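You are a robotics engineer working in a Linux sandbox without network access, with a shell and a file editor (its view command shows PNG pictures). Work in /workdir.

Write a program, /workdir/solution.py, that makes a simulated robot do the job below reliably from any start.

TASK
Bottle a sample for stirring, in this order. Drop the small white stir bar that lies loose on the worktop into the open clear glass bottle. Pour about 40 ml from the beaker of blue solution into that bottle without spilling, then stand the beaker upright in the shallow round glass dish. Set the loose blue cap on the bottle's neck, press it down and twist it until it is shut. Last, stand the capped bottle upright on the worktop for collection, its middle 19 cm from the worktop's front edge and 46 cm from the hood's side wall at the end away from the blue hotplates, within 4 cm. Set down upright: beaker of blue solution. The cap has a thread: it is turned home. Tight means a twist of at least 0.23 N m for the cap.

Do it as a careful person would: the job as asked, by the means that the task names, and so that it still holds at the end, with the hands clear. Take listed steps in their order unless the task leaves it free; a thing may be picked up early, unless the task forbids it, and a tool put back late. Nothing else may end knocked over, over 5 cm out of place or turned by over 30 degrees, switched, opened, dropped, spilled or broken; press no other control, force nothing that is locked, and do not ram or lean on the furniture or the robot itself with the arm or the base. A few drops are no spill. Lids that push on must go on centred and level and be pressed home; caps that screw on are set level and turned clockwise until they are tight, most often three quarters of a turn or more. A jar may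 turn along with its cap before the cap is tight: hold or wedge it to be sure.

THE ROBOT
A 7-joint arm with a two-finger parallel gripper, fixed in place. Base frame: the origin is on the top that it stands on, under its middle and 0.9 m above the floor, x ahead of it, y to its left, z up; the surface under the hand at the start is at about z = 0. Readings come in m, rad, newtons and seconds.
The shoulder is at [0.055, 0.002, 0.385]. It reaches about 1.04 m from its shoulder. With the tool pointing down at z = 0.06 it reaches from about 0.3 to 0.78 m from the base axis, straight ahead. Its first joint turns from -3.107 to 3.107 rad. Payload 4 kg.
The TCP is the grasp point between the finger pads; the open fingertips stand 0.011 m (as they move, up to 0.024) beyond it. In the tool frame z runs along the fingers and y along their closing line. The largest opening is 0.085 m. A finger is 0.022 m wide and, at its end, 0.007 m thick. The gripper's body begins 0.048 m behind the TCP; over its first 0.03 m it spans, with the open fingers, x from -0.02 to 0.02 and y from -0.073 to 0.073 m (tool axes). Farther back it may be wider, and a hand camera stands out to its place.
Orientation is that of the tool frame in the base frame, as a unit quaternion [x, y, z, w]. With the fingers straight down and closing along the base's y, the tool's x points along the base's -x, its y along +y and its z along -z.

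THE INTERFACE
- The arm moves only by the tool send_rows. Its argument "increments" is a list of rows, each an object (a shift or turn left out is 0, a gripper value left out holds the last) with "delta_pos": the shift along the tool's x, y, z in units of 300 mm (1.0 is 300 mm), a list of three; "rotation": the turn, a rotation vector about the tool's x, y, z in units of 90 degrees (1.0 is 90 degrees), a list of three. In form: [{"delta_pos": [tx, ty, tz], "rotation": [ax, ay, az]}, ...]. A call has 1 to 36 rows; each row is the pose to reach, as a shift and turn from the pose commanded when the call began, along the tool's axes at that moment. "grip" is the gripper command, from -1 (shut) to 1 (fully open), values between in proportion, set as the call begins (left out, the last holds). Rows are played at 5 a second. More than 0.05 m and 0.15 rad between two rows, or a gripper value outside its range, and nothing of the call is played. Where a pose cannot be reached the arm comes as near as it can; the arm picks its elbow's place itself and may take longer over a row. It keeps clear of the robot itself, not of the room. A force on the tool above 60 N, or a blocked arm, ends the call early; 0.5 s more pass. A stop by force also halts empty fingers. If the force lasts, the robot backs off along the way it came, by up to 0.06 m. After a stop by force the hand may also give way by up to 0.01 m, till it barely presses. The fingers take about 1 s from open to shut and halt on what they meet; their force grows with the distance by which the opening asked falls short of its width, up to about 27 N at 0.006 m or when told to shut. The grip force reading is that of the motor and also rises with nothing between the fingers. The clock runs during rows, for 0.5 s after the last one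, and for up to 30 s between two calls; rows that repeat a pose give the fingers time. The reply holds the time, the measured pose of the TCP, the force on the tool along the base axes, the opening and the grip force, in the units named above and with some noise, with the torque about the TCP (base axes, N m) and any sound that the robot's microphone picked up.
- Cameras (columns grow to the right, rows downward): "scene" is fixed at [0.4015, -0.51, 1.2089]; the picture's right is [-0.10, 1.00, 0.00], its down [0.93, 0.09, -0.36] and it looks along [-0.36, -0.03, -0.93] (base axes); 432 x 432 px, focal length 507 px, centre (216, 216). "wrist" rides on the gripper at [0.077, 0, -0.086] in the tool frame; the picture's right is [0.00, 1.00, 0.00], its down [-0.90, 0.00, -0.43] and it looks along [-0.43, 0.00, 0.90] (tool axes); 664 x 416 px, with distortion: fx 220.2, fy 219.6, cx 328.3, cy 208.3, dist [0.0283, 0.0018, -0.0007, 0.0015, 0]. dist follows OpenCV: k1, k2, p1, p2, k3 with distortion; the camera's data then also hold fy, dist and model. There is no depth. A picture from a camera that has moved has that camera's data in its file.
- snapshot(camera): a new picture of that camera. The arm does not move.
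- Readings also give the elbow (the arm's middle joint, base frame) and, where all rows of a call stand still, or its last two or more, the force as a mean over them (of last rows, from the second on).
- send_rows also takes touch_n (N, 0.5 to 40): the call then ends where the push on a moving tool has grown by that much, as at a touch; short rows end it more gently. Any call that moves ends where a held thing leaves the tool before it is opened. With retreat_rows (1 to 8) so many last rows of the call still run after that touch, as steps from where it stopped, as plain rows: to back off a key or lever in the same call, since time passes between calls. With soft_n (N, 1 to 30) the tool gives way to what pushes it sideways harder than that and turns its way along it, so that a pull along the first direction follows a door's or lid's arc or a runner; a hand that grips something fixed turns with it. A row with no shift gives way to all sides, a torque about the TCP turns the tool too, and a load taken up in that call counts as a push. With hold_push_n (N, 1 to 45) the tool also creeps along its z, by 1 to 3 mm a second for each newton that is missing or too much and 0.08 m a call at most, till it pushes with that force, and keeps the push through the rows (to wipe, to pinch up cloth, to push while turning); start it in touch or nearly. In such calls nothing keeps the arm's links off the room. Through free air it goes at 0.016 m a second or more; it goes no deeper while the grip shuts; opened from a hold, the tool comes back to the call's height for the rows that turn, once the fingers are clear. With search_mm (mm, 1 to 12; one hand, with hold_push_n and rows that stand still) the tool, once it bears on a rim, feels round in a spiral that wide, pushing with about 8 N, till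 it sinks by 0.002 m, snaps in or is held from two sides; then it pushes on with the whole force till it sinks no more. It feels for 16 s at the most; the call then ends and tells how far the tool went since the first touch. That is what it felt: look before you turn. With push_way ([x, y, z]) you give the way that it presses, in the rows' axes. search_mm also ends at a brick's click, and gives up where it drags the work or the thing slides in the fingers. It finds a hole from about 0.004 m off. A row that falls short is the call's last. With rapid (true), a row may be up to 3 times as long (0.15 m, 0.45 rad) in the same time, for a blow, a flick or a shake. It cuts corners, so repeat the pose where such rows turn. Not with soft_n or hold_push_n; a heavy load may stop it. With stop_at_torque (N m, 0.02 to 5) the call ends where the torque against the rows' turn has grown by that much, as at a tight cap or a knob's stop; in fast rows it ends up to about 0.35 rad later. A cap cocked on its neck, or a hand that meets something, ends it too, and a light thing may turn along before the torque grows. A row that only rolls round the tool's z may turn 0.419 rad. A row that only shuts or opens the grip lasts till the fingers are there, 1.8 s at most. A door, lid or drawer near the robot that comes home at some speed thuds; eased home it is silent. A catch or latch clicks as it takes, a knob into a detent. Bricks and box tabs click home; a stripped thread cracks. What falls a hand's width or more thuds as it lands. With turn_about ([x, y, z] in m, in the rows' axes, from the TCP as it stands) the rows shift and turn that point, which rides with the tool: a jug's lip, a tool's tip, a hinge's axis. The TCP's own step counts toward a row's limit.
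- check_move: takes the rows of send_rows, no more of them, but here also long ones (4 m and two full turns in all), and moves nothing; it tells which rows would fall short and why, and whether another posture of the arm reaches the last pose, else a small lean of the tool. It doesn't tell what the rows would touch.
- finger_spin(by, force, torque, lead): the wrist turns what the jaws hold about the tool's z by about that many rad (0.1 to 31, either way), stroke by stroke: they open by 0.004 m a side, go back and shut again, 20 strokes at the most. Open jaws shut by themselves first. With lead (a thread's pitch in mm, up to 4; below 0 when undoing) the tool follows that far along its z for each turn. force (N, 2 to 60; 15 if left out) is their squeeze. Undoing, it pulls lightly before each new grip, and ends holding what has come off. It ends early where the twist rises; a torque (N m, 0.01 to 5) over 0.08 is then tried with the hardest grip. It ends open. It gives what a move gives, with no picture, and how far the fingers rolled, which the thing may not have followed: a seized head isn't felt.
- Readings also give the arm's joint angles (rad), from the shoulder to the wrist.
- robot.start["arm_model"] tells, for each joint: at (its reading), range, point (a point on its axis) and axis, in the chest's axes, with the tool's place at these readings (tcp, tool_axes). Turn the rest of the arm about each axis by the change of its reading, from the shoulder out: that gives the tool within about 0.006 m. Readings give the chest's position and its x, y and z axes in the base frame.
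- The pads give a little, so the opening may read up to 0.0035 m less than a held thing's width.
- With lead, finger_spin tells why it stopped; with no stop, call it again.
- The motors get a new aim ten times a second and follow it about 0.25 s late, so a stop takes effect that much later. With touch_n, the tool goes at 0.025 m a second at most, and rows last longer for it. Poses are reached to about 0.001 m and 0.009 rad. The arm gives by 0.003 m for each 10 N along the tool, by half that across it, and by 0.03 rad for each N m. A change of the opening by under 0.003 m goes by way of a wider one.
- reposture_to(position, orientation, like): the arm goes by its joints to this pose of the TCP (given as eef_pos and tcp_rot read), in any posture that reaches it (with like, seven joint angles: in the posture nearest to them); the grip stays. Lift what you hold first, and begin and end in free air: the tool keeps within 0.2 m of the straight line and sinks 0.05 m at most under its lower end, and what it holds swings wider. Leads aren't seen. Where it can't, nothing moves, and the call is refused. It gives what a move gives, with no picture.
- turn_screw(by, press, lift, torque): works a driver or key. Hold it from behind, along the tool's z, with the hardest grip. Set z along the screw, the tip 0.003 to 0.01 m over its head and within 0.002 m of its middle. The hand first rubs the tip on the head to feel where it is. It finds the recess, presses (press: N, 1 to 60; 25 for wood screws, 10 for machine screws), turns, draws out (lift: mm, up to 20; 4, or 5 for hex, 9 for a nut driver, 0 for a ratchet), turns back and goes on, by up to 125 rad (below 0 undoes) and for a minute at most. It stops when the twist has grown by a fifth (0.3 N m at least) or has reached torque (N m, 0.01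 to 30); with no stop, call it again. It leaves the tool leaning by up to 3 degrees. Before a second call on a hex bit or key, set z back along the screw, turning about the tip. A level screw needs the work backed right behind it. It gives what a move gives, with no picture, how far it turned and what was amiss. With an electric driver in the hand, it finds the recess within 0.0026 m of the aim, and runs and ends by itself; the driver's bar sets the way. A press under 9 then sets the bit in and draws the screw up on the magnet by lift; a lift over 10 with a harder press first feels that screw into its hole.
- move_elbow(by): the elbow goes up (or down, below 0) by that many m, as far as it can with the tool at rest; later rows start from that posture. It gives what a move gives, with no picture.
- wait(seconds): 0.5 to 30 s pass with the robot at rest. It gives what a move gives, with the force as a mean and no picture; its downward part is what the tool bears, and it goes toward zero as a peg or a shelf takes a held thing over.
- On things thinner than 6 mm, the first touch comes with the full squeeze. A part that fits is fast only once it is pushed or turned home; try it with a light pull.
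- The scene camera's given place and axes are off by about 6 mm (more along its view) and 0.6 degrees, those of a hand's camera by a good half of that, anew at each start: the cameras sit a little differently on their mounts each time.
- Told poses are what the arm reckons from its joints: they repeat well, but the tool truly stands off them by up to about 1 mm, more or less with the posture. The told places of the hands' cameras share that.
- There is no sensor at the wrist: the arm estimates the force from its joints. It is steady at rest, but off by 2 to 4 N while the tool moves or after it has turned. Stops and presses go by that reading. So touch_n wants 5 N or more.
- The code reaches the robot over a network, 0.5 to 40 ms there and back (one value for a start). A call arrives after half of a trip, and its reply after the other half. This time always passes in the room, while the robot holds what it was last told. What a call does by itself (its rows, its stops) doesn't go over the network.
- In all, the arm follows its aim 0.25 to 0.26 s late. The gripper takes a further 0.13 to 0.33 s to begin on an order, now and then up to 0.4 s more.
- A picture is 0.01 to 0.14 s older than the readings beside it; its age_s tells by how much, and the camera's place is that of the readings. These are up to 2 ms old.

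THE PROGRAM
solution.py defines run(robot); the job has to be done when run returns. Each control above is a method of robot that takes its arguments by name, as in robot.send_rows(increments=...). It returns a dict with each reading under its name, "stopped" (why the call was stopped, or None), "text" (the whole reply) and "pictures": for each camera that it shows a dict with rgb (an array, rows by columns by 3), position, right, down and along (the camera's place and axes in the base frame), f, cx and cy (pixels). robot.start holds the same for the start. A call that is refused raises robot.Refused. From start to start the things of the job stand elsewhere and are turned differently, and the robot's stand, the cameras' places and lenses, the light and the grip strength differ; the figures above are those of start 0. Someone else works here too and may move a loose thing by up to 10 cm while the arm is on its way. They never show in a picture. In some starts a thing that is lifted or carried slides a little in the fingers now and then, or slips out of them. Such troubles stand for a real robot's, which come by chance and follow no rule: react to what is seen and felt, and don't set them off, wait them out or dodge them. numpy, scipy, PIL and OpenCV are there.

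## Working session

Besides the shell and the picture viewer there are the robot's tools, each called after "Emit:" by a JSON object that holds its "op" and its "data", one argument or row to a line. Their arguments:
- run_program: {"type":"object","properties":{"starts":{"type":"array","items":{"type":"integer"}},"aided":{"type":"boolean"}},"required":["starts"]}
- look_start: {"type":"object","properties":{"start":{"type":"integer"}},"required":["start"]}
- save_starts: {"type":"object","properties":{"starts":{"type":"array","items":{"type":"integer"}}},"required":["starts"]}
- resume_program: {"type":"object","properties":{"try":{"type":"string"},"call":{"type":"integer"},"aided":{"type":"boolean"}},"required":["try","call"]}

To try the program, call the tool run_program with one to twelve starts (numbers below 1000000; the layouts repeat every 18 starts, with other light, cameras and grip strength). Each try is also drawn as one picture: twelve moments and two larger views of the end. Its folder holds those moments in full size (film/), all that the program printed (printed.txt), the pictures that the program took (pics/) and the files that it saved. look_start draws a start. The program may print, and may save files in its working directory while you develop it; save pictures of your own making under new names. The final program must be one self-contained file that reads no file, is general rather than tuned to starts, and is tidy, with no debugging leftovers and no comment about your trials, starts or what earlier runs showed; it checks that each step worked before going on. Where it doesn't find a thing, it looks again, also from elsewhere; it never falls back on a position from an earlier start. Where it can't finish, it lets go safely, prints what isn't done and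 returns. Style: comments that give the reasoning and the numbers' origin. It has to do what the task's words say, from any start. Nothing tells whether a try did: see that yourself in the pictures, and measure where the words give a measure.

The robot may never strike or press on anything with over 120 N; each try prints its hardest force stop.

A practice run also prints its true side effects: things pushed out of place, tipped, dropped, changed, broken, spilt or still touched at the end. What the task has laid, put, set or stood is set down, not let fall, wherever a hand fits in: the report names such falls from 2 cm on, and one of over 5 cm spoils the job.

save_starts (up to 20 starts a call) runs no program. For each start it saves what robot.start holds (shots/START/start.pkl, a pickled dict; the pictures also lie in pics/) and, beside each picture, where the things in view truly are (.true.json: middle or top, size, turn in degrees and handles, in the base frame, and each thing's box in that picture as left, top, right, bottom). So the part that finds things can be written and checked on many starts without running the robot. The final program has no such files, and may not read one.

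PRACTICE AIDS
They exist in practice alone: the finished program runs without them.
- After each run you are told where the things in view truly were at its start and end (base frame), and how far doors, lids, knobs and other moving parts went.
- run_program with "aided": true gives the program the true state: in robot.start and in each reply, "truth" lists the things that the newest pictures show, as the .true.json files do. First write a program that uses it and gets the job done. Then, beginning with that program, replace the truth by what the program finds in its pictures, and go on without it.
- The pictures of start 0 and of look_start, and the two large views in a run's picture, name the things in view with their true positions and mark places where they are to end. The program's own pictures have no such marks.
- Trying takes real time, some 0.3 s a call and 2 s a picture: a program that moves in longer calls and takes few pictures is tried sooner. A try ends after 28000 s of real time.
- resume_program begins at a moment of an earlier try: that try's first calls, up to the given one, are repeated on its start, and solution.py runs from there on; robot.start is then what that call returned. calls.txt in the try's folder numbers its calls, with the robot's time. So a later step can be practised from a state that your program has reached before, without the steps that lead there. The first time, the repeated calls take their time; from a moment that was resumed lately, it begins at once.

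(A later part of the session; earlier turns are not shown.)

```bash
cd /workdir && sed -n 291,540p src/p5_job.py
```

```text
        # If it has failed twice from where the beaker stands, that is stood otherwise.
        self.pours_begun += 1
        if self.pours_begun % 3 == 0 or not self.take('beaker', self.pouring_grasps, self.pours, self.dish_moves):
            self.turn_beaker()
            if not (self.take('beaker', self.pouring_grasps, self.pours, self.dish_moves)
                    or self.take('beaker', self.pouring_grasps, self.pours)):
                raise Trouble('the beaker cannot be taken for pouring')
        self.carry(raised(self.arm.aim, HOVER))
        volume = self.gauge()
        self.full = self.full or volume
        extra = 0.0
        for _ in range(4):
            self.poured = self.full - volume
            if self.poured >= LEAST_DOSE:
                return
            end, axis = tilt_that_keeps(self.full - DOSE) + extra, self.hold.pose[1][:, 2]
            before, volume = volume, self.pour_once(end)
            # A short pour tells by how much the beaker lags behind the hand, unless
            # it has turned in the fingers: that is allowed for in the hold already.
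            if before - volume > 2 and axis @ self.hold.pose[1][:, 2] > np.cos(rad(1.5)):
                extra = np.clip(end - tilt_that_keeps(volume), 0, rad(4))
        raise Trouble(f'only {self.poured:.0f} ml are poured')

    def beaker_in_dish(self):
        return not self.hold and apart(self.places['beaker'], self.places['dish']) < 0.013

    def stand_beaker(self):
        if not self.hold:
            if not self.take('beaker', self.upright_grasps, self.dish_moves):
                raise Trouble('there is no clear way from the beaker to the dish')
            self.carry(raised(self.arm.aim, HOVER))
        move = self.bring('dish', self.dish_moves)
        self.follow_rim()
        if self.lower(standing(self.hold, self.places['dish'], 0.003, move.azimuth)) > 0.007:
            # Either it has slid down in the fingers, or it is on the dish's rim, 12 mm over the floor.
            if self.follow_rim()[1][2] > LIP[2] + 0.01:
                self.carry(raised(self.arm.aim, HOVER))
                raise Trouble("the beaker bears on something higher than the dish's floor")
        self.release()
        self.undisturbed('beaker')
        self.undisturbed('dish')
        if not self.beaker_in_dish():
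            raise Trouble('the beaker does not stand in the dish')

    # The cap

    def cap_grasps(self, _):
        """The pads cover the cap's whole height. Close to the bottle the hand may lean away from it."""
        for azimuth in rad(np.arange(0, 360, 30)):
            for lean in (0, -10, 10):
                axes = tool_axes(azimuth, rad(lean))
                tool = at(self.places['cap'] - axes[:, 2] * 0.012, 0.026 + 0.0001 * abs(lean)), axes
                yield self.grasp('cap', tool, azimuth, 0.0004 * abs(lean))

    def cap_moves(self, hold):
        """Loose on the neck, the cap's lower edge is 0.12 m high."""
        for move in self.standings(hold, self.places['bottle'], 0.12, ('bottle',)):
            yield move._replace(poses=[facing(self.places['bottle'], move.poses[0][1])] + move.poses)

    def set_cap(self):
        if not self.take('cap', self.cap_grasps, self.cap_moves):
            raise Trouble('there is no clear way to the cap')
        self.carry(raised(self.arm.aim, HOVER))
        move = self.bring('bottle', self.cap_moves)
        pose = standing(self.hold, self.places['bottle'], 0.12, move.azimuth)
        # The millimetre that the arm stops off its aim is all the play that the cap has. Rows count
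        # from the aim, so taking the pose reached on the way down for it makes up the difference.
        self.carry(raised(pose, HOVER), shifted(pose, UP * 0.035))
        self.arm.aim = self.arm.pose
        # A cap that has caught on the rim stops 16 mm high.
        if self.lower(pose) > 0.012:
            self.find_neck(pose)
        self.release()
        del self.places['cap']
        self.places['capped'] = at(self.places.pop('bottle'), LOOSE_TOP)
        self.cap_on, self.cap_tight, self.loose_height, self.capped_top = True, False, None, LOOSE_TOP

    def find_neck(self, pose):
        """Rubbing the cap round on the rim would only rock the light bottle, so it is lifted
        and tried again at points of a spiral, each of which covers a radius of 0.7 mm."""
        for k in range(1, 25):
            spot = shifted(pose, 0.0007 * np.sqrt(k) * heading(2.4 * k))
            self.carry(shifted(self.arm.aim, UP * 0.006), raised(spot, self.arm.aim[0][2] + 0.006))
            self.arm.play(line(self.arm.aim, spot, 0.002), touch_n=6)
            if self.arm.pose[0][2] - pose[0][2] < 0.012:
                self.feel_down(spot, 6, 0.012)
                return
        raise Trouble('the cap does not go down over the neck')

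    def strokes(self, _):
        """Clockwise turns with the fingertips on the cap's top, as long as the arm has room for."""
        position = at(self.places['capped'], self.capped_top + finger_tip(TIPS_APART))
        for span, cost in ((170, 0), (120, 0.004), (80, 0.008)):
            for azimuth in AZIMUTHS:
                poses = [(position, tool_axes(azimuth - rad(span) * k)) for k in (0, 0.6, 0.8, 1)]
                yield self.grasp('capped', poses[0], azimuth, cost)._replace(
                    poses=[raised(poses[0], HOVER), *poses, raised(poses[-1], HOVER)])

    def press(self, rows, push):
        """Plays rows under a push; False if the call was stopped or the fingers have begun to splay."""
        return not self.arm.play(rows, hold_push_n=push) and self.arm.gap < 1.5 * TIPS_APART

    def stroke(self, poses):
        """Presses the cap down and turns it through the poses, as long as the fingers stay firm.
        Returns the Stroke up to the last pose reached, or None."""
        arm = self.arm
        arm.grip(TIPS_APART)
        if abs(self.feel_down(poses[0], 8, 0.008)) > 0.006:
            raise Trouble("the fingertips did not meet the cap's top")
        # The push bends the arm outward, which would drag the bottle; so it is built up in
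        # three steps, and after each the hand gives way to the side force by 0.8 mm a newton.
        firm, eased = True, np.zeros(3)
        for push in (PUSH / 3, PUSH * 2 / 3, PUSH):
            if firm := firm and self.press([arm.aim] * 8, push):
                give = 0.0008 * at(arm.force, 0)
                eased += give
                firm = self.press([shifted(arm.aim, give)] * 3, push)
        start, reached, twists = arm.pose, arm.pose, []
        if firm and self.loose_height is None:
            self.loose_height = start[0][2]
        for _, axes in poses[1:]:
            if firm := firm and self.press(line(arm.aim, (arm.aim[0], axes)), PUSH):
                reached = arm.pose
                twists.append(arm.reply['torque'][2])
        end = arm.pose[0]
        # Back the way it was loaded. As the fingers spring back, the robot may take that for a lost load and stop.
        arm.go(end - eased + UP * 0.0009 * PUSH, step=0.008)
        for _ in range(4):
            arm.aim = arm.pose
            if not arm.go(at(end, HOVER)):
                break
        self.places['capped'] = at(end, self.capped_top)
        if not twists:
            return None
        # The torque reading has an offset that changes with the posture; the free hand tells it.
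        return Stroke(Rotation.from_matrix(start[1].T @ reached[1]).magnitude() / (2 * np.pi),
                      start[0][2] - reached[0][2], np.mean(twists) - arm.reply['torque'][2],
                      self.loose_height - reached[0][2])

    def tighten(self):
        """One hand cannot hold the bottle too, so the push does: the worktop's friction takes about 0.009 N m
        for each newton, 0.4 N m in all. Gripped from the side, the cap would slide through the pads at half that
        push. The cap is tight when the thread has drawn it down (by three quarters of a turn, less the 1 mm that
        a height may read off) and, over two strokes, it sinks much less than the pitch would have it and turns
        against that friction. The mean of two twists reads true to about 0.1 N m."""
        strokes = []
        for _ in range(14):
            move = self.approach('capped', self.strokes)
            if not move:
                raise Trouble('there is no room to turn the cap')
            if stroke := self.stroke(move.poses[1:-1]):
                strokes.append(stroke)
                self.capped_top = np.clip(LOOSE_TOP - stroke.drawn, HOME_TOP, LOOSE_TOP)
                mean = Stroke(*np.mean(strokes[-2:], 0))
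                self.cap_tight = (len(strokes) > 1 and stroke.drawn > 0.75 * PITCH - 0.001
                                  and mean.sunk < 0.5 * PITCH * mean.turns and mean.twist > TIGHT + 0.1)
                if self.cap_tight:
                    return
        raise Trouble('the cap does not come tight')

    # The bottle

    def deliveries(self, hold):
        """The place asked for; if something stands close by, one 25 mm off it, of the 40 mm allowed."""
        for off, angle in [(0, 0)] + [(0.025, angle) for angle in rad(np.arange(0, 360, 60))]:
            place = self.goal + off * heading(angle)
            for move in self.standings(hold, place, 0, cost=0.3 * off):
                yield move._replace(poses=[shifted(move.poses[1], UP * 0.012), move.poses[1], move.poses[2]])

    def bottle_grasps(self, _):
        """By the cap, with the fingertips level with its lower edge, 15 mm over the bottle's shoulder."""
        for azimuth in rad(np.arange(0, 360, 30)):
            move = self.grasp('capped', (at(self.places['capped'], 0.144), tool_axes(azimuth)), azimuth, 0)
            yield move._replace(poses=move.poses[:2] + [shifted(move.poses[1], UP * 0.012)])

    def bottle_delivered(self):
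        return 'capped' in self.places and apart(self.places['capped'], self.goal) < 0.03

    def deliver(self):
        if not self.take('capped', self.bottle_grasps, self.deliveries):
            raise Trouble('there is no clear way for the bottle')
        self.carry(shifted(self.arm.aim, UP * 0.012))
        plan = self.plan(self.deliveries)
        if not plan:
            raise Trouble('there is no clear way for the bottle')
        self.move_over(plan[0].poses[1])
        self.lower(plan[0].poses[1])
        self.release()
        self.undisturbed('capped')
        if not self.bottle_delivered():
            raise Trouble('the bottle does not stand at its place')

    def contents_rest(self):
        """Whether the bottle's floor looks alike for 6 s. Blurred by 2 mm, grain changes it
        by under a tenth, and a moving bar by a third or more."""
        floor, last = grid(*around(self.places['capped'], 0.024), 0.012, 0.001), None
        for _ in range(5):
            view = self.look()
            shade = cv2.GaussianBlur(view.sample(view.grey, floor), (0, 0), 2)
            shade -= np.median(shade)
            if last is not None and np.abs(shade - last).max() > 0.18:
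                return False
            last = shade
            self.robot.wait(seconds=1)
        return True

    def steady(self):
        """The bar may keep moving in a bottle that has been set down; a short grip on the bottle stills it."""
        for _ in range(5):
            self.bottle_still = self.contents_rest()
            if self.bottle_still:
                return
            if self.take('capped', self.bottle_grasps):
                self.release()
        raise Trouble('the stir bar keeps moving in the bottle')

    def steps(self):
        """What is left to do, in order."""
        known = all(name in self.places for name in ('beaker', 'dish'))
        steps = [(self.bar_in, 'drop the stir bar into the bottle', self.drop_bar),
                 (self.poured >= LEAST_DOSE, f'pour {DOSE} ml into the bottle', self.pour),
                 (known and self.beaker_in_dish(), 'stand the beaker in the dish', self.stand_beaker),
                 (self.cap_on, 'set the cap on the bottle', self.set_cap),
                 (self.cap_tight, 'tighten the cap', self.tighten),
                 (self.bottle_delivered(), 'stand the bottle at its place', self.deliver),
                 (self.bottle_still, 'see that bottle and bar are at rest', self.steady)]
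        return [(text, step) for done, text, step in steps if not done]


def run(robot):
    job = Job(robot)
    # After any trouble the hand is emptied, and all is found anew, from other places than before.
    for attempt in range(ATTEMPTS + 1):
        try:
            if attempt > 0:
                job.empty_hand()
            if attempt < ATTEMPTS:
                job.find_things(0.03 * heading(2.4 * attempt) * (attempt > 0))
                while steps := job.steps():
                    print(f'Next: {steps[0][0]}.')
                    steps[0][1]()
            break
        except (Trouble, robot.Refused, ValueError) as trouble:  # a fit to a poor picture raises ValueError
            print(f'Trouble: {trouble}.')
            # Blocked twice, the arm is not where the model of the room has it; going on would only ram.
            if job.arm.blocks > 1:
                break
    left = [text for text, _ in job.steps()]
    print('Not done: ' + '; '.join(left) + '.' if left else f'Done, with {job.poured:.0f} ml poured.')
```

Emit:
{"op": "run_program", "data": {
  "starts": [420,58,28,111,414]
}}

```text
start 420: the program ran to its end; ended at 466 s after 214 calls; force stops 0; side effects: none; picture: runs/064_start420/film.png
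truly, at the start (base frame, m): long stir bar middle [-0.037, 0.408, 0.005], turned 81.0 degrees; sample bottle middle [0.031, 0.496, 0.068], turned 170.0 degrees; beaker of blue solution middle [0.058, 0.72, 0.038], turned -73.0 degrees; glass dish middle [-0.041, 0.772, 0.007], turned 178.0 degrees; hood worktop front top [0.015, 0.41, 0.0], turned -90.0 degrees
truly, at the end (base frame, m): sample bottle middle [0.02, 0.606, 0.068], turned -6.0 degrees; beaker of blue solution middle [-0.043, 0.772, 0.042], turned -31.0 degrees; glass dish middle [-0.041, 0.772, 0.007], turned 178.0 degrees; hood worktop front top [0.015, 0.41, 0.0], turned -90.0 degrees; cap middle [0.02, 0.606, 0.129], turned 22.0 degrees; teaspoon middle [0.18, 0.75, 0.007], turned -85.0 degrees; conical flask middle [0.21, 0.38, 0.073], turned -90.0 degrees; jar lid middle [0.31, 0.775, 0.09], turned -90.0 degrees; digital scale tare button middle [0.174, 0.865, 0.019], slid to -0.0 (shut 0.0, open 0.002); salt jar middle [0.31, 0.775, 0.047], turned -90.0 degrees; cork ring middle [0.335, 0.52, 0.015], turned -90.0 degrees; small funnel middle [0.33, 0.38, 0.048], turned -90.0 degrees; lab beaker middle [0.21, 0.26, 0.048], turned -50.0 degrees; bottle cap middle [0.45, 0.615, 0.127], turned -104.0 degrees; digital scale middle [0.26, 0.92, 0.009], turned -90.0 degrees
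truly, parts that move: digital scale tare button slides from 0 (shut) to 2 (open) mm: -0 at the start, -0 to -0 on the way, -0 at the end; water valve turns from 0 (shut) to 180 (open) degrees: 0 at the start, 0 to 0 on the way, 0 at the end; hood fan switch turns from -11 (shut) to 11 (open) degrees: 11 at the start, 11 to 11 on the way, 11 at the end; hood light switch turns from -11 (shut) to 11 (open) degrees: 11 at the start, 11 to 11 on the way, 11 at the end; dial turns from 0 (shut) to 355 (open) degrees: 0 at the start, 0 to 0 on the way, 0 at the end; nitrogen valve turns from 0 (shut) to 180 (open) degrees: 0 at the start, 0 to 0 on the way, 0 at the end
Next: drop the stir bar into the bottle.
Next: pour 40 ml into the bottle.
Next: stand the beaker in the dish.
Next: set the cap on the bottle.
Next: tighten the cap.
Next: stand the bottle at its place.
Next: see that bottle and bar are at rest.
Done, with 43 ml poured.
clock 457.6 looks 48 real 1159 cpu 80

start 58: the program ran to its end; ended at 415 s after 208 calls; force stops 0; side effects: none; picture: runs/064_start58/film.png
truly, at the start (base frame, m): long stir bar middle [-0.01, 0.355, 0.005], turned -154.0 degrees; sample bottle middle [0.022, 0.483, 0.068], turned 29.0 degrees; beaker of blue solution middle [0.055, 0.814, 0.038], turned -81.0 degrees; glass dish middle [-0.061, 0.796, 0.007], turned 148.0 degrees; hood worktop front top [0.015, 0.41, 0.0], turned -90.0 degrees
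truly, at the end (base frame, m): sample bottle middle [0.023, 0.606, 0.068], turned -79.0 degrees; beaker of blue solution middle [-0.061, 0.798, 0.042], turned -120.0 degrees; glass dish middle [-0.061, 0.796, 0.007], turned 148.0 degrees; hood worktop front top [0.015, 0.41, 0.0], turned -90.0 degrees; cap middle [0.023, 0.606, 0.129], turned 89.0 degrees; teaspoon middle [0.18, 0.75, 0.007], turned -85.0 degrees; conical flask middle [0.21, 0.38, 0.073], turned -90.0 degrees; digital scale tare button middle [0.174, 0.865, 0.019], slid to -0.0 (shut 0.0, open 0.002); sponge middle [0.325, 0.635, 0.016]; cork ring middle [0.335, 0.52, 0.015], turned -90.0 degrees; small funnel middle [0.33, 0.38, 0.048], turned -90.0 degrees; lab beaker middle [0.21, 0.26, 0.048], turned -50.0 degrees; bottle cap middle [0.45, 0.615, 0.127], turned -104.0 degrees; digital scale middle [0.26, 0.92, 0.009], turned -90.0 degrees
truly, parts that move: water valve turns from 0 (shut) to 180 (open) degrees: 0 at the start, 0 to 0 on the way, 0 at the end; digital scale tare button slides from 0 (shut) to 2 (open) mm: -0 at the start, -0 to -0 on the way, -0 at the end; hood fan switch turns from -11 (shut) to 11 (open) degrees: 11 at the start, 11 to 11 on the way, 11 at the end; hood light switch turns from -11 (shut) to 11 (open) degrees: 11 at the start, 11 to 11 on the way, 11 at the end; dial turns from 0 (shut) to 355 (open) degrees: 0 at the start, 0 to 0 on the way, 0 at the end
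Next: drop the stir bar into the bottle.
Next: pour 40 ml into the bottle.
Next: stand the beaker in the dish.
Next: set the cap on the bottle.
Next: tighten the cap.
Next: stand the bottle at its place.
Next: see that bottle and bar are at rest.
Done, with 41 ml poured.
clock 407.3 looks 49 real 794 cpu 81

start 28: the program ran to its end; ended at 689 s after 353 calls; force stops 0; side effects: none; picture: runs/064_start28/film.png
truly, at the start (base frame, m): long stir bar middle [-0.025, 0.327, 0.005], turned 109.0 degrees; sample bottle middle [-0.013, 0.495, 0.068], turned -111.0 degrees; beaker of blue solution middle [0.129, 0.615, 0.038], turned -22.0 degrees; glass dish middle [0.078, 0.809, 0.007], turned -161.0 degrees; hood worktop front top [0.015, 0.41, 0.0], turned -90.0 degrees
truly, at the end (base frame, m): sample bottle middle [0.021, 0.602, 0.068], turned -120.0 degrees; beaker of blue solution middle [0.078, 0.81, 0.042], turned -88.0 degrees; glass dish middle [0.078, 0.809, 0.007], turned -161.0 degrees; hood worktop front top [0.015, 0.41, 0.0], turned -90.0 degrees; cap middle [0.021, 0.602, 0.129], turned -171.0 degrees; teaspoon middle [0.18, 0.75, 0.007], turned -85.0 degrees; conical flask middle [0.21, 0.38, 0.073], turned -90.0 degrees; jar lid middle [0.31, 0.775, 0.09], turned -90.0 degrees; digital scale tare button middle [0.174, 0.865, 0.019], slid to -0.0 (shut 0.0, open 0.002); sponge middle [0.325, 0.635, 0.016]; salt jar middle [0.31, 0.775, 0.047], turned -90.0 degrees; small funnel middle [0.33, 0.38, 0.048], turned -90.0 degrees; lab beaker middle [0.21, 0.26, 0.048], turned -50.0 degrees; digital scale middle [0.26, 0.92, 0.009], turned -90.0 degrees
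truly, parts that move: water valve turns from 0 (shut) to 180 (open) degrees: 0 at the start, 0 to 0 on the way, 0 at the end; digital scale tare button slides from 0 (shut) to 2 (open) mm: -0 at the start, -0 to -0 on the way, -0 at the end; hood fan switch turns from -11 (shut) to 11 (open) degrees: 11 at the start, 11 to 11 on the way, 11 at the end; hood light switch turns from -11 (shut) to 11 (open) degrees: 11 at the start, 11 to 11 on the way, 11 at the end; dial turns from 0 (shut) to 355 (open) degrees: 0 at the start, 0 to 0 on the way, 0 at the end; nitrogen valve turns from 0 (shut) to 180 (open) degrees: 0 at the start, 0 to 0 on the way, 0 at the end
Next: drop the stir bar into the bottle.
Next: pour 40 ml into the bottle.
Next: stand the beaker in the dish.
Trouble: there is no clear way to the dish with the beaker.
Next: stand the beaker in the dish.
Next: set the cap on the bottle.
Next: tighten the cap.
Next: stand the bottle at its place.
Next: see that bottle and bar are at rest.
Done, with 42 ml poured.
clock 681.4 looks 84 real 1925 cpu 156

start 111: the program ran to its end; ended at 483 s after 283 calls; force stops 0; side effects: none; picture: runs/064_start111/film.png
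truly, at the start (base frame, m): sample bottle middle [0.021, 0.503, 0.068], turned -109.0 degrees; beaker of blue solution middle [-0.078, 0.494, 0.038], turned 111.0 degrees; glass dish middle [0.007, 0.87, 0.007], turned 126.0 degrees; hood worktop front top [0.015, 0.41, 0.0], turned -90.0 degrees
truly, at the end (base frame, m): sample bottle middle [0.023, 0.602, 0.068], turned 49.0 degrees; beaker of blue solution middle [0.006, 0.871, 0.042], turned -60.0 degrees; glass dish middle [0.007, 0.87, 0.007], turned 127.0 degrees; hood worktop front top [0.015, 0.41, 0.0], turned -90.0 degrees; cap middle [0.023, 0.602, 0.129], turned -5.0 degrees; teaspoon middle [0.18, 0.75, 0.007], turned -85.0 degrees; conical flask middle [0.21, 0.38, 0.073], turned -90.0 degrees; digital scale tare button middle [0.174, 0.865, 0.019], slid to -0.0 (shut 0.0, open 0.002); sponge middle [0.325, 0.635, 0.016]; cork ring middle [0.335, 0.52, 0.015], turned -90.0 degrees; small funnel middle [0.33, 0.38, 0.048], turned -90.0 degrees; lab beaker middle [0.21, 0.26, 0.048], turned -50.0 degrees; bottle cap middle [0.45, 0.615, 0.127], turned -104.0 degrees; digital scale middle [0.26, 0.92, 0.009], turned -90.0 degrees
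truly, parts that move: water valve turns from 0 (shut) to 180 (open) degrees: 0 at the start, 0 to 0 on the way, 0 at the end; digital scale tare button slides from 0 (shut) to 2 (open) mm: -0 at the start, -0 to -0 on the way, -0 at the end; hood fan switch turns from -11 (shut) to 11 (open) degrees: 11 at the start, 11 to 11 on the way, 11 at the end; hood light switch turns from -11 (shut) to 11 (open) degrees: 11 at the start, 11 to 11 on the way, 11 at the end; dial turns from 0 (shut) to 355 (open) degrees: 0 at the start, 0 to 0 on the way, 0 at the end; nitrogen valve turns from 0 (shut) to 180 (open) degrees: 0 at the start, 0 to 0 on the way, 0 at the end
Next: drop the stir bar into the bottle.
Next: pour 40 ml into the bottle.
Next: stand the beaker in the dish.
Next: set the cap on the bottle.
Next: tighten the cap.
Next: stand the bottle at its place.
Next: see that bottle and bar are at rest.
Done, with 38 ml poured.
clock 475.2 looks 76 real 1248 cpu 66

start 414: the program ran to its end; ended at 557 s after 293 calls; force stops 0; side effects: none; picture: runs/064_start414/film.png
truly, at the start (base frame, m): long stir bar middle [-0.096, -0.405, 0.005], turned -52.0 degrees; sample bottle middle [0.001, -0.498, 0.068], turned 71.0 degrees; beaker of blue solution middle [-0.103, -0.641, 0.038], turned -70.0 degrees; glass dish middle [0.051, -0.802, 0.007], turned -54.0 degrees; hood worktop front top [-0.015, -0.41, 0.0], turned 90.0 degrees; cap middle [-0.01, -0.62, 0.013], turned 90.0 degrees
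truly, at the end (base frame, m): sample bottle middle [-0.021, -0.604, 0.068], turned -109.0 degrees; beaker of blue solution middle [0.054, -0.802, 0.042], turned 120.0 degrees; glass dish middle [0.051, -0.802, 0.007], turned -54.0 degrees; hood worktop front top [-0.015, -0.41, 0.0], turned 90.0 degrees; cap middle [-0.021, -0.604, 0.129], turned -72.0 degrees; teaspoon middle [-0.18, -0.75, 0.007], turned 95.0 degrees; conical flask middle [-0.21, -0.38, 0.073], turned 90.0 degrees; jar lid middle [-0.31, -0.775, 0.09], turned 90.0 degrees; digital scale tare button middle [-0.174, -0.865, 0.019], slid to -0.0 (shut 0.0, open 0.002); sponge middle [-0.325, -0.635, 0.016]; salt jar middle [-0.31, -0.775, 0.047], turned 90.0 degrees; cork ring middle [-0.335, -0.52, 0.015], turned 90.0 degrees; small funnel middle [-0.33, -0.38, 0.048], turned 90.0 degrees; lab beaker middle [-0.21, -0.26, 0.048], turned 130.0 degrees; bottle cap middle [-0.45, -0.615, 0.127], turned 76.0 degrees; digital scale middle [-0.26, -0.92, 0.009], turned 90.0 degrees
truly, parts that move: water valve turns from 0 (shut) to 180 (open) degrees: 0 at the start, 0 to 0 on the way, 0 at the end; digital scale tare button slides from 0 (shut) to 2 (open) mm: -0 at the start, -0 to -0 on the way, -0 at the end; hood fan switch turns from -11 (shut) to 11 (open) degrees: 11 at the start, 11 to 11 on the way, 11 at the end; dial turns from 0 (shut) to 355 (open) degrees: 0 at the start, 0 to 0 on the way, 0 at the end; hood light switch turns from -11 (shut) to 11 (open) degrees: 11 at the start, 11 to 11 on the way, 11 at the end
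Next: drop the stir bar into the bottle.
Next: pour 40 ml into the bottle.
Next: stand the beaker in the dish.
Next: set the cap on the bottle.
Next: tighten the cap.
Next: stand the bottle at its place.
Next: see that bottle and bar are at rest.
Done, with 41 ml poured.
clock 548.5 looks 71 real 999 cpu 61
```

```bash
cd /workdir && ls runs | tail -6 && cat dev/log.py | head -80
```

```text
063_start417
064_start111
064_start28
064_start414
064_start420
064_start58


# ---- development logging
import pickle as _pk, time as _tm, traceback as _tb
_NAMES={'bottle':'sample bottle','beaker':'beaker of blue solution','dish':'glass dish','cap':'cap','bar':'long stir bar','capped':'cap'}
_SKIP=('clock','eef_pos','tcp_rot','contact_force','torque','finger_gap','finger_force','elbow','chest position','chest axes',"joints allow a turn about the tool's z of",'joint angles','mean force','truth')
_L=open('log.txt','w'); _S={'n':0,'truth':{},'t0':_tm.time()}
def _log(*a): print(*a,file=_L,flush=True)
_print=print
def print(*a,**k):
    _print(*a,**k)
    if 'file' not in k: _log('>>',*a)
_read=Arm.read
def _r(self,reply):
    _read(self,reply); _S['clock']=reply['clock']
    ex=[l[:200] for l in reply['text'].split('\n') if l.split(':')[0] not in _SKIP and l.strip()]
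    R=self.pose[1]
    _log('  %.1f'%reply['clock'],np.round(self.pose[0],4).tolist(),'az%.0f l%.0f'%(np.degrees(azimuth_of(R[:,0])),np.degrees(np.arcsin(R[2,0]))),'gap',reply['finger_gap'],'ff',reply['finger_force'],'F',np.round(self.force,1).tolist(),'Tz',reply['torque'][2],*[e for e in ex if 'head leant' not in e and 'hardest press' not in e],'q',reply['joint angles'])
    return reply
Arm.read=_r
def _look(self):
    o=self.robot.snapshot(camera='wrist'); _S['n']+=1
    _S['truth']={t['name']:t for t in o.get('truth',[])}
    args=(o['pictures']['wrist'],self.frame,self.mount,self.arm.pose,self.arm.gap,load_of(self.hold))
    _pk.dump((args,dict(self.places),tuple(self.hold) if self.hold else None,_S['truth']),open('v%03d.pkl'%_S['n'],'wb'))
    e=[]
    for k,p in self.places.items():
        t=_S['truth'].get(_NAMES[k])
        if t: e.append('%s%s'%(k,np.round(1000*(p-self.frame@t['centre'])[:2]).astype(int).tolist()))
    if self.hold and _NAMES[self.hold.name] in _S['truth']:
        t=_S['truth'][_NAMES[self.hold.name]]; b,R=compose(self.arm.pose,self.hold.pose); c=b+R[:,2]*{'bar':0.005,'cap':0.013,'beaker':0.038,'capped':0.129}[self.hold.name]
        e.append('HELD %s yaw %s/%.0f tilt %s/%.0f'%(np.round(1000*(c-self.frame@t['centre']),1).tolist(),t['yaw'],np.degrees(azimuth_of(self.frame@R[:,0])),t['tilt'],np.degrees(np.arccos(min(1,R[2,2])))))
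    c,b=_S['truth'].get('cap'),_S['truth'].get('sample bottle')
    if c and b and c['centre'][2]>0.1: e.append('REL %d z %s'%((b['yaw']-c['yaw'])%360,c['centre'][2]))
    _log('LOOK',_S['n'],*e)
    return View(*args)
Worker.look=_look
def _wrap(cls,name,show=lambda r:''):
    f=getattr(cls,name)
    def g(self,*a,**k):
        t=_tm.process_time(); _log('CALL',name,[x for x in a if isinstance(x,(str,float,int))])
        r=f(self,*a,**k); _log('END',name,show(r),'%.1fs'%(_tm.process_time()-t)); return r
    setattr(cls,name,g)
for _n in ('seek','approach','bring','release','empty_hand'): _wrap(Worker,_n)
for _n in ('undisturbed','feel_down'): _wrap(Worker,_n,lambda r:r)
_wrap(Worker,'sight',lambda r:r and (np.round(r.centre,4).tolist(),round(r.score,2)))
_wrap(Worker,'plan',lambda r:r and 'cost %.4f'%r[0].cost)
_wrap(Job,'gauge',lambda r:round(r,1))
_wrap(Job,'stroke',lambda r:r and 'sunk %.2f twist %.2f turns %.2f drawn %.1f'%(1000*r.sunk,r.twist,r.turns,1000*r.drawn))
for _n in ('follow_mouth','contents_rest'): _wrap(Job,_n,lambda r:r)
_fd=Worker.feel_down
def _fd2(self,pose,*a):
    _log('TARGET',np.round(pose[0],4).tolist()); return _fd(self,pose,*a)
Worker.feel_down=_fd2
_rp=Arm.reposture
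def _rq(self,q):
    _log('REPOSTURE',np.round(q,3).tolist()); f=self.robot.reposture_to
    r=_rp(self,q)
    if not r: _log('REFUSED')
    elif np.abs(self.q-q).max()>0.1: _log('OTHER POSTURE',np.round(self.q-q,2).tolist())
    return r
Arm.reposture=_rq
_ft=Job.find_things
def _f(self,*a):
    try: _ft(self,*a)
    finally: _log('FOUND',{k:np.round(v[:2],4).tolist() for k,v in self.places.items()},{k:round(np.degrees(v)) for k,v in self.angles.items()},'mount',np.round(self.mount*1000,1).tolist(),'goal',self.goal)
Job.find_things=_f
_run=run
def run(robot):
    try: _run(robot)
    except Exception: _log(_tb.format_exc()); raise
    _print('clock',_S['clock'],'looks',_S['n'],'real %.0f cpu %.0f'%(_tm.time()-_S['t0'],_tm.process_time()))
```

View /workdir/runs/064_start420/film.png

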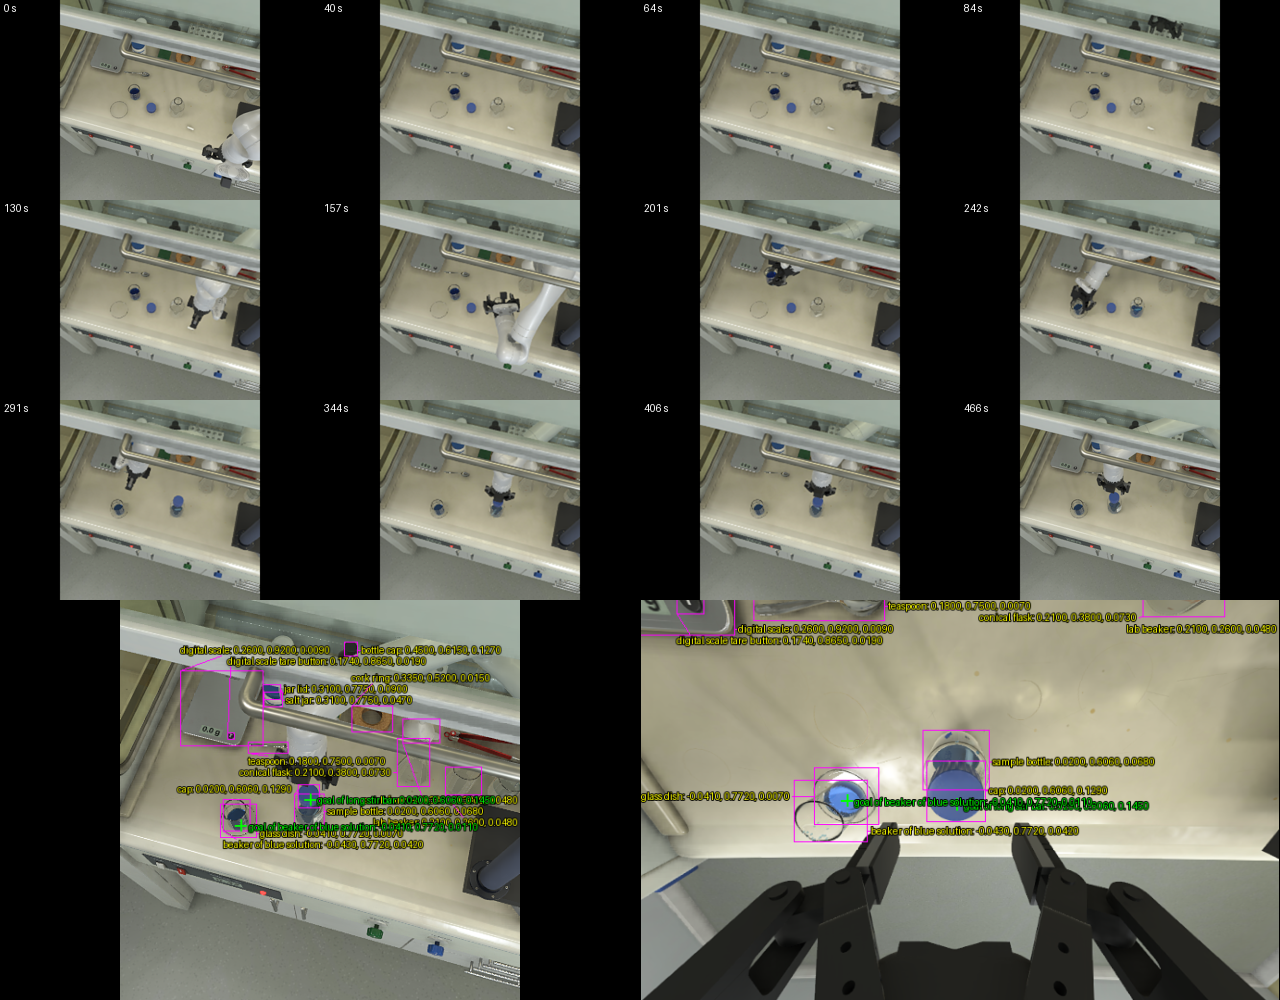

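```bash
cd /workdir && cat src/p2_view.py && sed -n 1,200p src/p3_find.py
```

```text
# ---------------------------------------------------------------- pictures

class View:
    """A wrist picture with its camera in the hood frame. mount holds the shift (m) and
    turn (rad), in the camera's own axes, by which its told place is off; all views share it."""

    def __init__(self, picture, frame, mount, tool, gap, load=NOTHING):
        # Contrasts are taken as logs, which the light's strength drops out of; the 8 tames the grain in black.
        self.rgb = picture['rgb'].astype(np.float32) + 8
        self.grey = np.log(self.rgb.mean(2))
        self.told = (frame @ np.array(picture['position']),
                     frame @ np.column_stack([picture[k] for k in ('right', 'down', 'along')]))
        self.matrix = np.array([[picture['f'], 0, picture['cx']],
                                [0, picture.get('fy', picture['f']), picture['cy']], [0, 0, 1.0]])
        self.dist = np.array(picture.get('dist', np.zeros(5)), float)
        self.mount, self.tool = mount, tool
        self.open = self.past_hand(gap, load)
        # The worktop's colour takes the camera's colour cast out of what counts as blue.
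        floor = grid(-0.08, 0.14, 0.25, 1.0, 0.0, 0.01)
        colours = self.sample(self.rgb, floor)[self.sees(floor)]
        self.worktop = np.median(colours if len(colours) > 20 else self.rgb[self.open > 0], 0)
        self.white = np.log(self.rgb[..., 2])
        self.blue = np.log(self.rgb[..., 2] / self.rgb[..., 0] * self.worktop[0] / self.worktop[2])

    def camera(self, mount=None):
        mount = self.mount if mount is None else mount
        return self.told[0] + self.told[1] @ mount[:3], self.told[1] @ turn(mount[3:])

    def project(self, p):
        position, axes = self.camera()
        x, y, depth = (axes.T @ (p - position).reshape(-1, 3).T).astype(np.float32)
        depth = np.maximum(depth, 1e-3)
        x, y = np.clip(x / depth, -3, 3), np.clip(y / depth, -3, 3)
        k1, k2, p1, p2, k3 = self.dist.tolist()
        (fx, _, cx), (_, fy, cy), _ = self.matrix.tolist()
        r = x * x + y * y
        g = 1 + r * (k1 + r * (k2 + r * k3))
        x, y = x * g + 2 * p1 * x * y + p2 * (r + 2 * x * x), y * g + p1 * (r + 2 * y * y) + 2 * p2 * x * y
        return np.stack([fx * x + cx, fy * y + cy], -1).reshape(p.shape[:-1] + (2,))

    def rays(self, pixels):
        """Directions through pixels, in the camera's axes."""
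        flat = cv2.undistortPoints(np.array(pixels, float).reshape(-1, 1, 2), self.matrix, self.dist)[:, 0]
        return np.c_[flat, np.ones(len(flat))]

    def onto(self, rays, point, normal=UP, mount=None):
        """Where rays meet the plane through point."""
        position, axes = self.camera(mount)
        d = rays @ axes.T
        return position + d * ((point - position) @ normal / (d @ normal))[:, None]

    def sample(self, image, p):
        return cv2.remap(image, self.project(p), None, cv2.INTER_LINEAR, borderMode=cv2.BORDER_CONSTANT)

    def sees(self, p):
        return self.sample(self.open, p) > 0.99

    def past_hand(self, gap, load):
        """1 where the room is in view, 0 where fingers, linkage, palm or the thing held are."""
        tip, half = finger_tip(gap), gap / 2
        parts = [[(x, y, z) for x in (-0.037, 0.037) for y in (-0.04, 0.04) for z in (-0.075, -0.06)]]
        # Pad, finger and knuckle of one side: half their width, and their corners as (y, z).
        links = [(0.011, [(half, tip), (half + 0.007, tip), (half, tip - 0.04), (half + 0.01, tip - 0.04)]),
                 (0.014, [(half + 0.008, tip - 0.02), (half + 0.004, tip - 0.05), (half + 0.03, tip - 0.046)]),
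                 (0.02, [(half, tip - 0.046), (half + 0.012, tip - 0.046), (0.003, -0.078), (0.022, -0.078)]),
                 (0.009, [(half + 0.02, tip - 0.048), (half + 0.031, tip - 0.048), (0.03, -0.078), (0.075, -0.078)])]
        parts += [[(i * width, side * y, z) for i in (-1, 1) for y, z in corners]
                  for side in (-1, 1) for width, corners in links]
        mask = np.ones(self.grey.shape, np.uint8)
        for corners in parts + ([load] if len(load) else []):
            self.blank(mask, np.array(corners) @ self.tool[1].T + self.tool[0])
        return cv2.erode(mask, np.ones((9, 9), np.uint8)).astype(np.float32)

    def blank(self, mask, corners):
        cv2.fillConvexPoly(mask, cv2.convexHull(self.project(corners).astype(np.int32)), 0)


def grid(x0, x1, y0, y1, z, cell):
    """Points of a level plane, indexed [x, y]."""
    x, y = np.meshgrid(np.arange(x0, x1, cell), np.arange(y0, y1, cell), indexing='ij')
    return np.stack([x, y, np.full_like(x, z)], -1)


def around(centre, reach):
    return centre[0] - reach, centre[0] + reach, centre[1] - reach, centre[1] + reach


# ---------------------------------------------------------------- finding things in pictures

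# Seen from above, a glass rim is a dark ring: its radius, its height over the worktop, the
# width of its line, and the contrast (log of brightness) that the line has at the least.
Ring = namedtuple('Ring', 'radius top width contrast')
RINGS = {'bottle': Ring(0.0170, 0.138, 0.003, 0.45),
         'beaker': Ring(0.0270, 0.077, 0.002, 0.18),
         'dish': Ring(0.0431, 0.0155, 0.001, 0.06)}
# The cap's top is so high on the worktop, loose on the neck, and screwed home.
CAP_RADIUS, CAP_TOP, LOOSE_TOP, HOME_TOP = 0.0226, 0.027, 0.147, 0.143
BAR_LENGTH, BAR_RADIUS = 0.033, 0.005

# A thing in one picture: its centre, how well it fits (0 to 1), the rays to its outline, and a bar's direction.
Sighting = namedtuple('Sighting', 'view centre score rays angle', defaults=(None, 0.0))
ROUND = np.linspace(0, 2 * np.pi, 90, endpoint=False)


def circle(centre, radii, axes=np.eye(3)):
    """Points round a centre, indexed [angle, radius]."""
    spokes = np.cos(ROUND)[:, None] * axes[:, 0] + np.sin(ROUND)[:, None] * axes[:, 1]
    return centre + spokes[:, None] * np.asarray(radii)[..., None]


def annulus(inner, outer, cell):
    n = int(outer / cell) + 1
    r = np.hypot(*np.mgrid[-n:n + 1, -n:n + 1]) * cell
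    kernel = ((r >= inner) & (r <= outer)).astype(np.float32)
    return kernel / kernel.sum()


def masked_mean(image, seen, kernel, least=0.5):
    part = cv2.filter2D(seen, -1, kernel, borderType=cv2.BORDER_CONSTANT)
    total = cv2.filter2D(image * seen, -1, kernel, borderType=cv2.BORDER_CONSTANT)
    return np.where(part > least, total / np.maximum(part, least), np.nan)


def peaks(score, least, count, spacing):
    score = np.nan_to_num(score, nan=-1)
    spots = np.argwhere((score == ndimage.maximum_filter(score, spacing)) & (score > least))
    return [tuple(i) for i in sorted(spots, key=lambda i: -score[tuple(i)])[:count]]


def trace_ring(view, centre, ring, band):
    """Along each spoke, the darkest line within band of the ring: its radius and its
    contrast, which is nan where the spoke is hidden."""
    pixel = np.linalg.norm(centre - view.camera()[0]) / view.matrix[0, 0]
    width, step = max(ring.width, 1.6 * pixel), pixel / 3
    offsets = np.arange(-band - 2 * width, band + 2 * width, step)
    spokes = circle(centre, ring.radius + offsets)
    grey = ndimage.uniform_filter1d(view.sample(view.grey, spokes), int(width / step) | 1, axis=1)
    flank = int(round(1.1 * width / step))
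    dark = np.minimum(np.roll(grey, flank, 1), np.roll(grey, -flank, 1)) - grey
    dark[:, np.abs(offsets) > band] = -1
    contrast, place = dark.max(1), offsets[dark.argmax(1)]
    weight = np.maximum(dark - 0.5 * contrast[:, None], 0) * (np.abs(offsets - place[:, None]) < width) + 1e-9
    radii = ring.radius + (weight * offsets).sum(1) / weight.sum(1)
    return radii, np.where(view.sees(spokes).all(1), contrast, np.nan)


def past_solution(view, centre):
    """The spokes on which the beaker's rim shows: it is lost where the dark solution lies behind it."""
    return view.sample(view.blue, circle(centre, [RINGS['beaker'].radius - 0.003]))[:, 0] < 0.3


def fit_ring(view, centre, ring, least=0.5):
    """The ring nearest to centre, or None; so large a share of it has to be in view. Its size
    tells its distance, but it is held to its known height with a sigma of 3 mm."""
    height = centre[2]
    pixel = np.linalg.norm(centre - view.camera()[0]) / view.matrix[0, 0]
    noise = max(0.0004, 0.45 * pixel)
    for band in (0.004, 0.002):
        radii, contrast = trace_ring(view, centre, ring, band)
        seen = np.isfinite(contrast)
        if ring is RINGS['beaker'] and (plain := seen & past_solution(view, centre)).mean() >= least:
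            seen = plain
        good = seen & (np.nan_to_num(contrast) > 0.4 * ring.contrast)
        if seen.mean() < least or good.sum() < 0.5 * seen.sum():
            return None
        rays = view.rays(view.project(circle(centre, radii[:, None])[good, 0]))

        def misfit(c):
            off = np.linalg.norm(view.onto(rays, c) - c, axis=1) - ring.radius
            return np.r_[off / noise, (c[2] - height) / 0.0033]

        fit = optimize.least_squares(misfit, centre, loss='cauchy', x_scale=0.001, max_nfev=15)
        centre, inside = fit.x, np.abs(fit.fun[:-1]) < 2
    strength = min(1.0, np.median(contrast[seen]) / ring.contrast)
    return Sighting(view, centre, inside.sum() / seen.sum() * strength ** 2, rays[inside])


def ring_sightings(view, name, area):
    """The picture is laid on the plane of the rim, where the rim is a true circle; the best few spots are fitted."""
    ring, cell = RINGS[name], 0.0015
    plane = grid(*area, ring.top, cell)
    seen = view.sees(plane).astype(np.float32)
    lines = cv2.morphologyEx(view.sample(view.grey, plane), cv2.MORPH_BLACKHAT, np.ones((5, 5), np.uint8))
    lines = np.minimum(lines / (1.5 * ring.contrast), 1)
    on, inner, outer = (masked_mean(lines, seen, annulus(r - 0.0015, r + 0.0015, cell))
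                        for r in ring.radius + np.array([0, -0.006, 0.006]))
    found = []
    for spot in peaks(on - (inner + outer) / 2, 0.12, 4, 9):
        sighting = fit_ring(view, plane[spot], ring)
        if sighting and sighting.score > 0.42 and abs(sighting.centre[2] - ring.top) < 0.015:
            # The known height tells the distance better than the ring's size in one picture.
            ray = (sighting.centre - view.camera()[0]) @ view.camera()[1]
            found.append(sighting._replace(centre=view.onto(ray[None], UP * ring.top)[0]))
    return found


def spout_evidence(sighting):
    """For each direction, how far the beaker's rim bulges there. The spout
    stands out by 4.5 mm, of which the smoothing leaves 1.8."""
    ring = RINGS['beaker']
    radii, contrast = trace_ring(sighting.view, sighting.centre, ring._replace(radius=ring.radius + 0.002), 0.004)
    good = (np.nan_to_num(contrast) > 0.4 * ring.contrast) & past_solution(sighting.view, sighting.centre)
    bulge = np.where(good, radii - np.median(radii[good]), 0) if good.any() else np.zeros(len(ROUND))
    return ndimage.gaussian_filter1d(bulge, 2, mode='wrap') - ndimage.gaussian_filter1d(bulge, 12, mode='wrap')


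def blue_outline(view, centre, radii, level):
    """Rays to where, going outward along each spoke, the blue ends."""
    spokes = circle(centre, radii)
    blue = view.sample(view.blue, spokes)
    edge = (blue[:, :-1] > level) & (blue[:, 1:] <= level) & (view.sees(spokes)[:, 1:])
    rows = np.flatnonzero(edge.any(1))
    last = edge.shape[1] - 1 - edge[rows, ::-1].argmax(1)
    share = (blue[rows, last] - level) / (blue[rows, last] - blue[rows, last + 1])
    points = spokes[rows, last] + share[:, None] * (spokes[rows, last + 1] - spokes[rows, last])
    return view.rays(view.project(points)) if len(rows) else np.zeros((0, 3))


def cap_sightings(view, area, top=CAP_TOP):
    """Blue patches whose outline is that of an upright cylinder of the cap's size, with 23 mm of side showing.
    Blue begins at a third more blue to red than the worktop has, about half the cap's own contrast."""
    cell = 0.002
    plane = grid(*area, top, cell)
    seen = view.sees(plane).astype(np.float32)
    blue = (view.sample(view.blue, plane) > 0.3).astype(np.float32)
    score = (masked_mean(blue, seen, annulus(0, 0.02, cell), 0.6)
             - 0.7 * masked_mean(blue, seen, annulus(0.025, 0.033, cell), 0.3))
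    found = []
    for spot in peaks(ndimage.gaussian_filter(np.nan_to_num(score), 1), 0.5, 3, 15):
        rays = blue_outline(view, plane[spot], np.arange(0.012, 0.042, 0.0005), 0.33)
        if len(rays) < 45:
            continue
        upper, lower = view.onto(rays, UP * top)[:, :2], view.onto(rays, UP * (top - 0.023))[:, :2]

        def misfit(xy):
            way = lower - upper
            share = np.clip(((xy - upper) * way).sum(1) / (way * way).sum(1), 0, 1)
            return (np.linalg.norm(upper + share[:, None] * way - xy, axis=1) - CAP_RADIUS) / 0.0007

        fit = optimize.least_squares(misfit, plane[spot][:2], loss='cauchy', x_scale=0.001, max_nfev=15)
        centre = at(fit.x, top)
        # The solution is much darker than the cap's top.
        face = np.median(view.sample(view.rgb[..., 2], circle(centre, [0.012])))
        score = (np.abs(fit.fun) < 2).mean() * min(1.0, face / view.worktop[2] / 0.75) ** 2
        if score > 0.55:
            found.append(Sighting(view, centre, score, rays))
    return found


def bar_template(angle, cell):
    """The bar from above: a bright capsule in a narrow shadow."""
    n = int(0.022 / cell)
    x, y = np.mgrid[-n:n + 1, -n:n + 1] * cell
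    along, across = x * np.cos(angle) + y * np.sin(angle), y * np.cos(angle) - x * np.sin(angle)
    out = np.hypot(np.maximum(np.abs(along) - BAR_LENGTH / 2 + BAR_RADIUS, 0), across) - BAR_RADIUS
    return np.interp(out, [-0.0025, 0.0008, 0.006], [1, -0.5, 0]).astype(np.float32)


def bar_match(view, area, cell, angles, darkest):
    """Correlation of the plane at the bar's height with the bar at each angle, indexed [angle, x, y].
    White shows best against the cream worktop in the blue channel; slow changes of light are taken out."""
    plane, window = grid(*area, 0.007, cell), (int(0.025 / cell) | 1,) * 2
    white = view.sample(view.white, plane)
    for _ in range(2):
        white = np.maximum(white, cv2.blur(white, window) - darkest)
    white -= cv2.blur(white, window)
    n = int(0.022 / cell)
    match = np.array([cv2.matchTemplate(white, bar_template(a, cell), cv2.TM_CCOEFF_NORMED) for a in angles])
    return match * ndimage.minimum_filter(view.sees(plane), n + 1)[n:-n, n:-n], plane[n:-n, n:-n]


def bar_sightings(view, area, darkest=9.0):
    """Lines count as no darker than darkest (log of brightness), which helps among the bottle's black rims."""
    coarse = rad(np.arange(0, 180, 15))
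    match, plane = bar_match(view, np.add(area, [-0.022, 0.022, -0.022, 0.022]), 0.002, coarse, darkest)
    found = []
    for spot in peaks(match.max(0), 0.45, 4, 15):
        angles = coarse[match[:, spot[0], spot[1]].argmax()] + rad(np.arange(-12, 13, 2))
        fine, points = bar_match(view, around(plane[spot], 0.026), 0.0005, angles, darkest)
        i, x, y = np.unravel_index(fine.argmax(), fine.shape)
        centre = points[x, y]
        # The bar is white, no duller than the bare worktop round it, and unlike a gleam
        # along the worktop's lip it stops short at both ends.
        middle, ring = circle(centre, [0.002]), circle(centre, [0.024])
        level, bare = np.median(view.sample(view.white, middle)), np.median(view.sample(view.white, ring))
```

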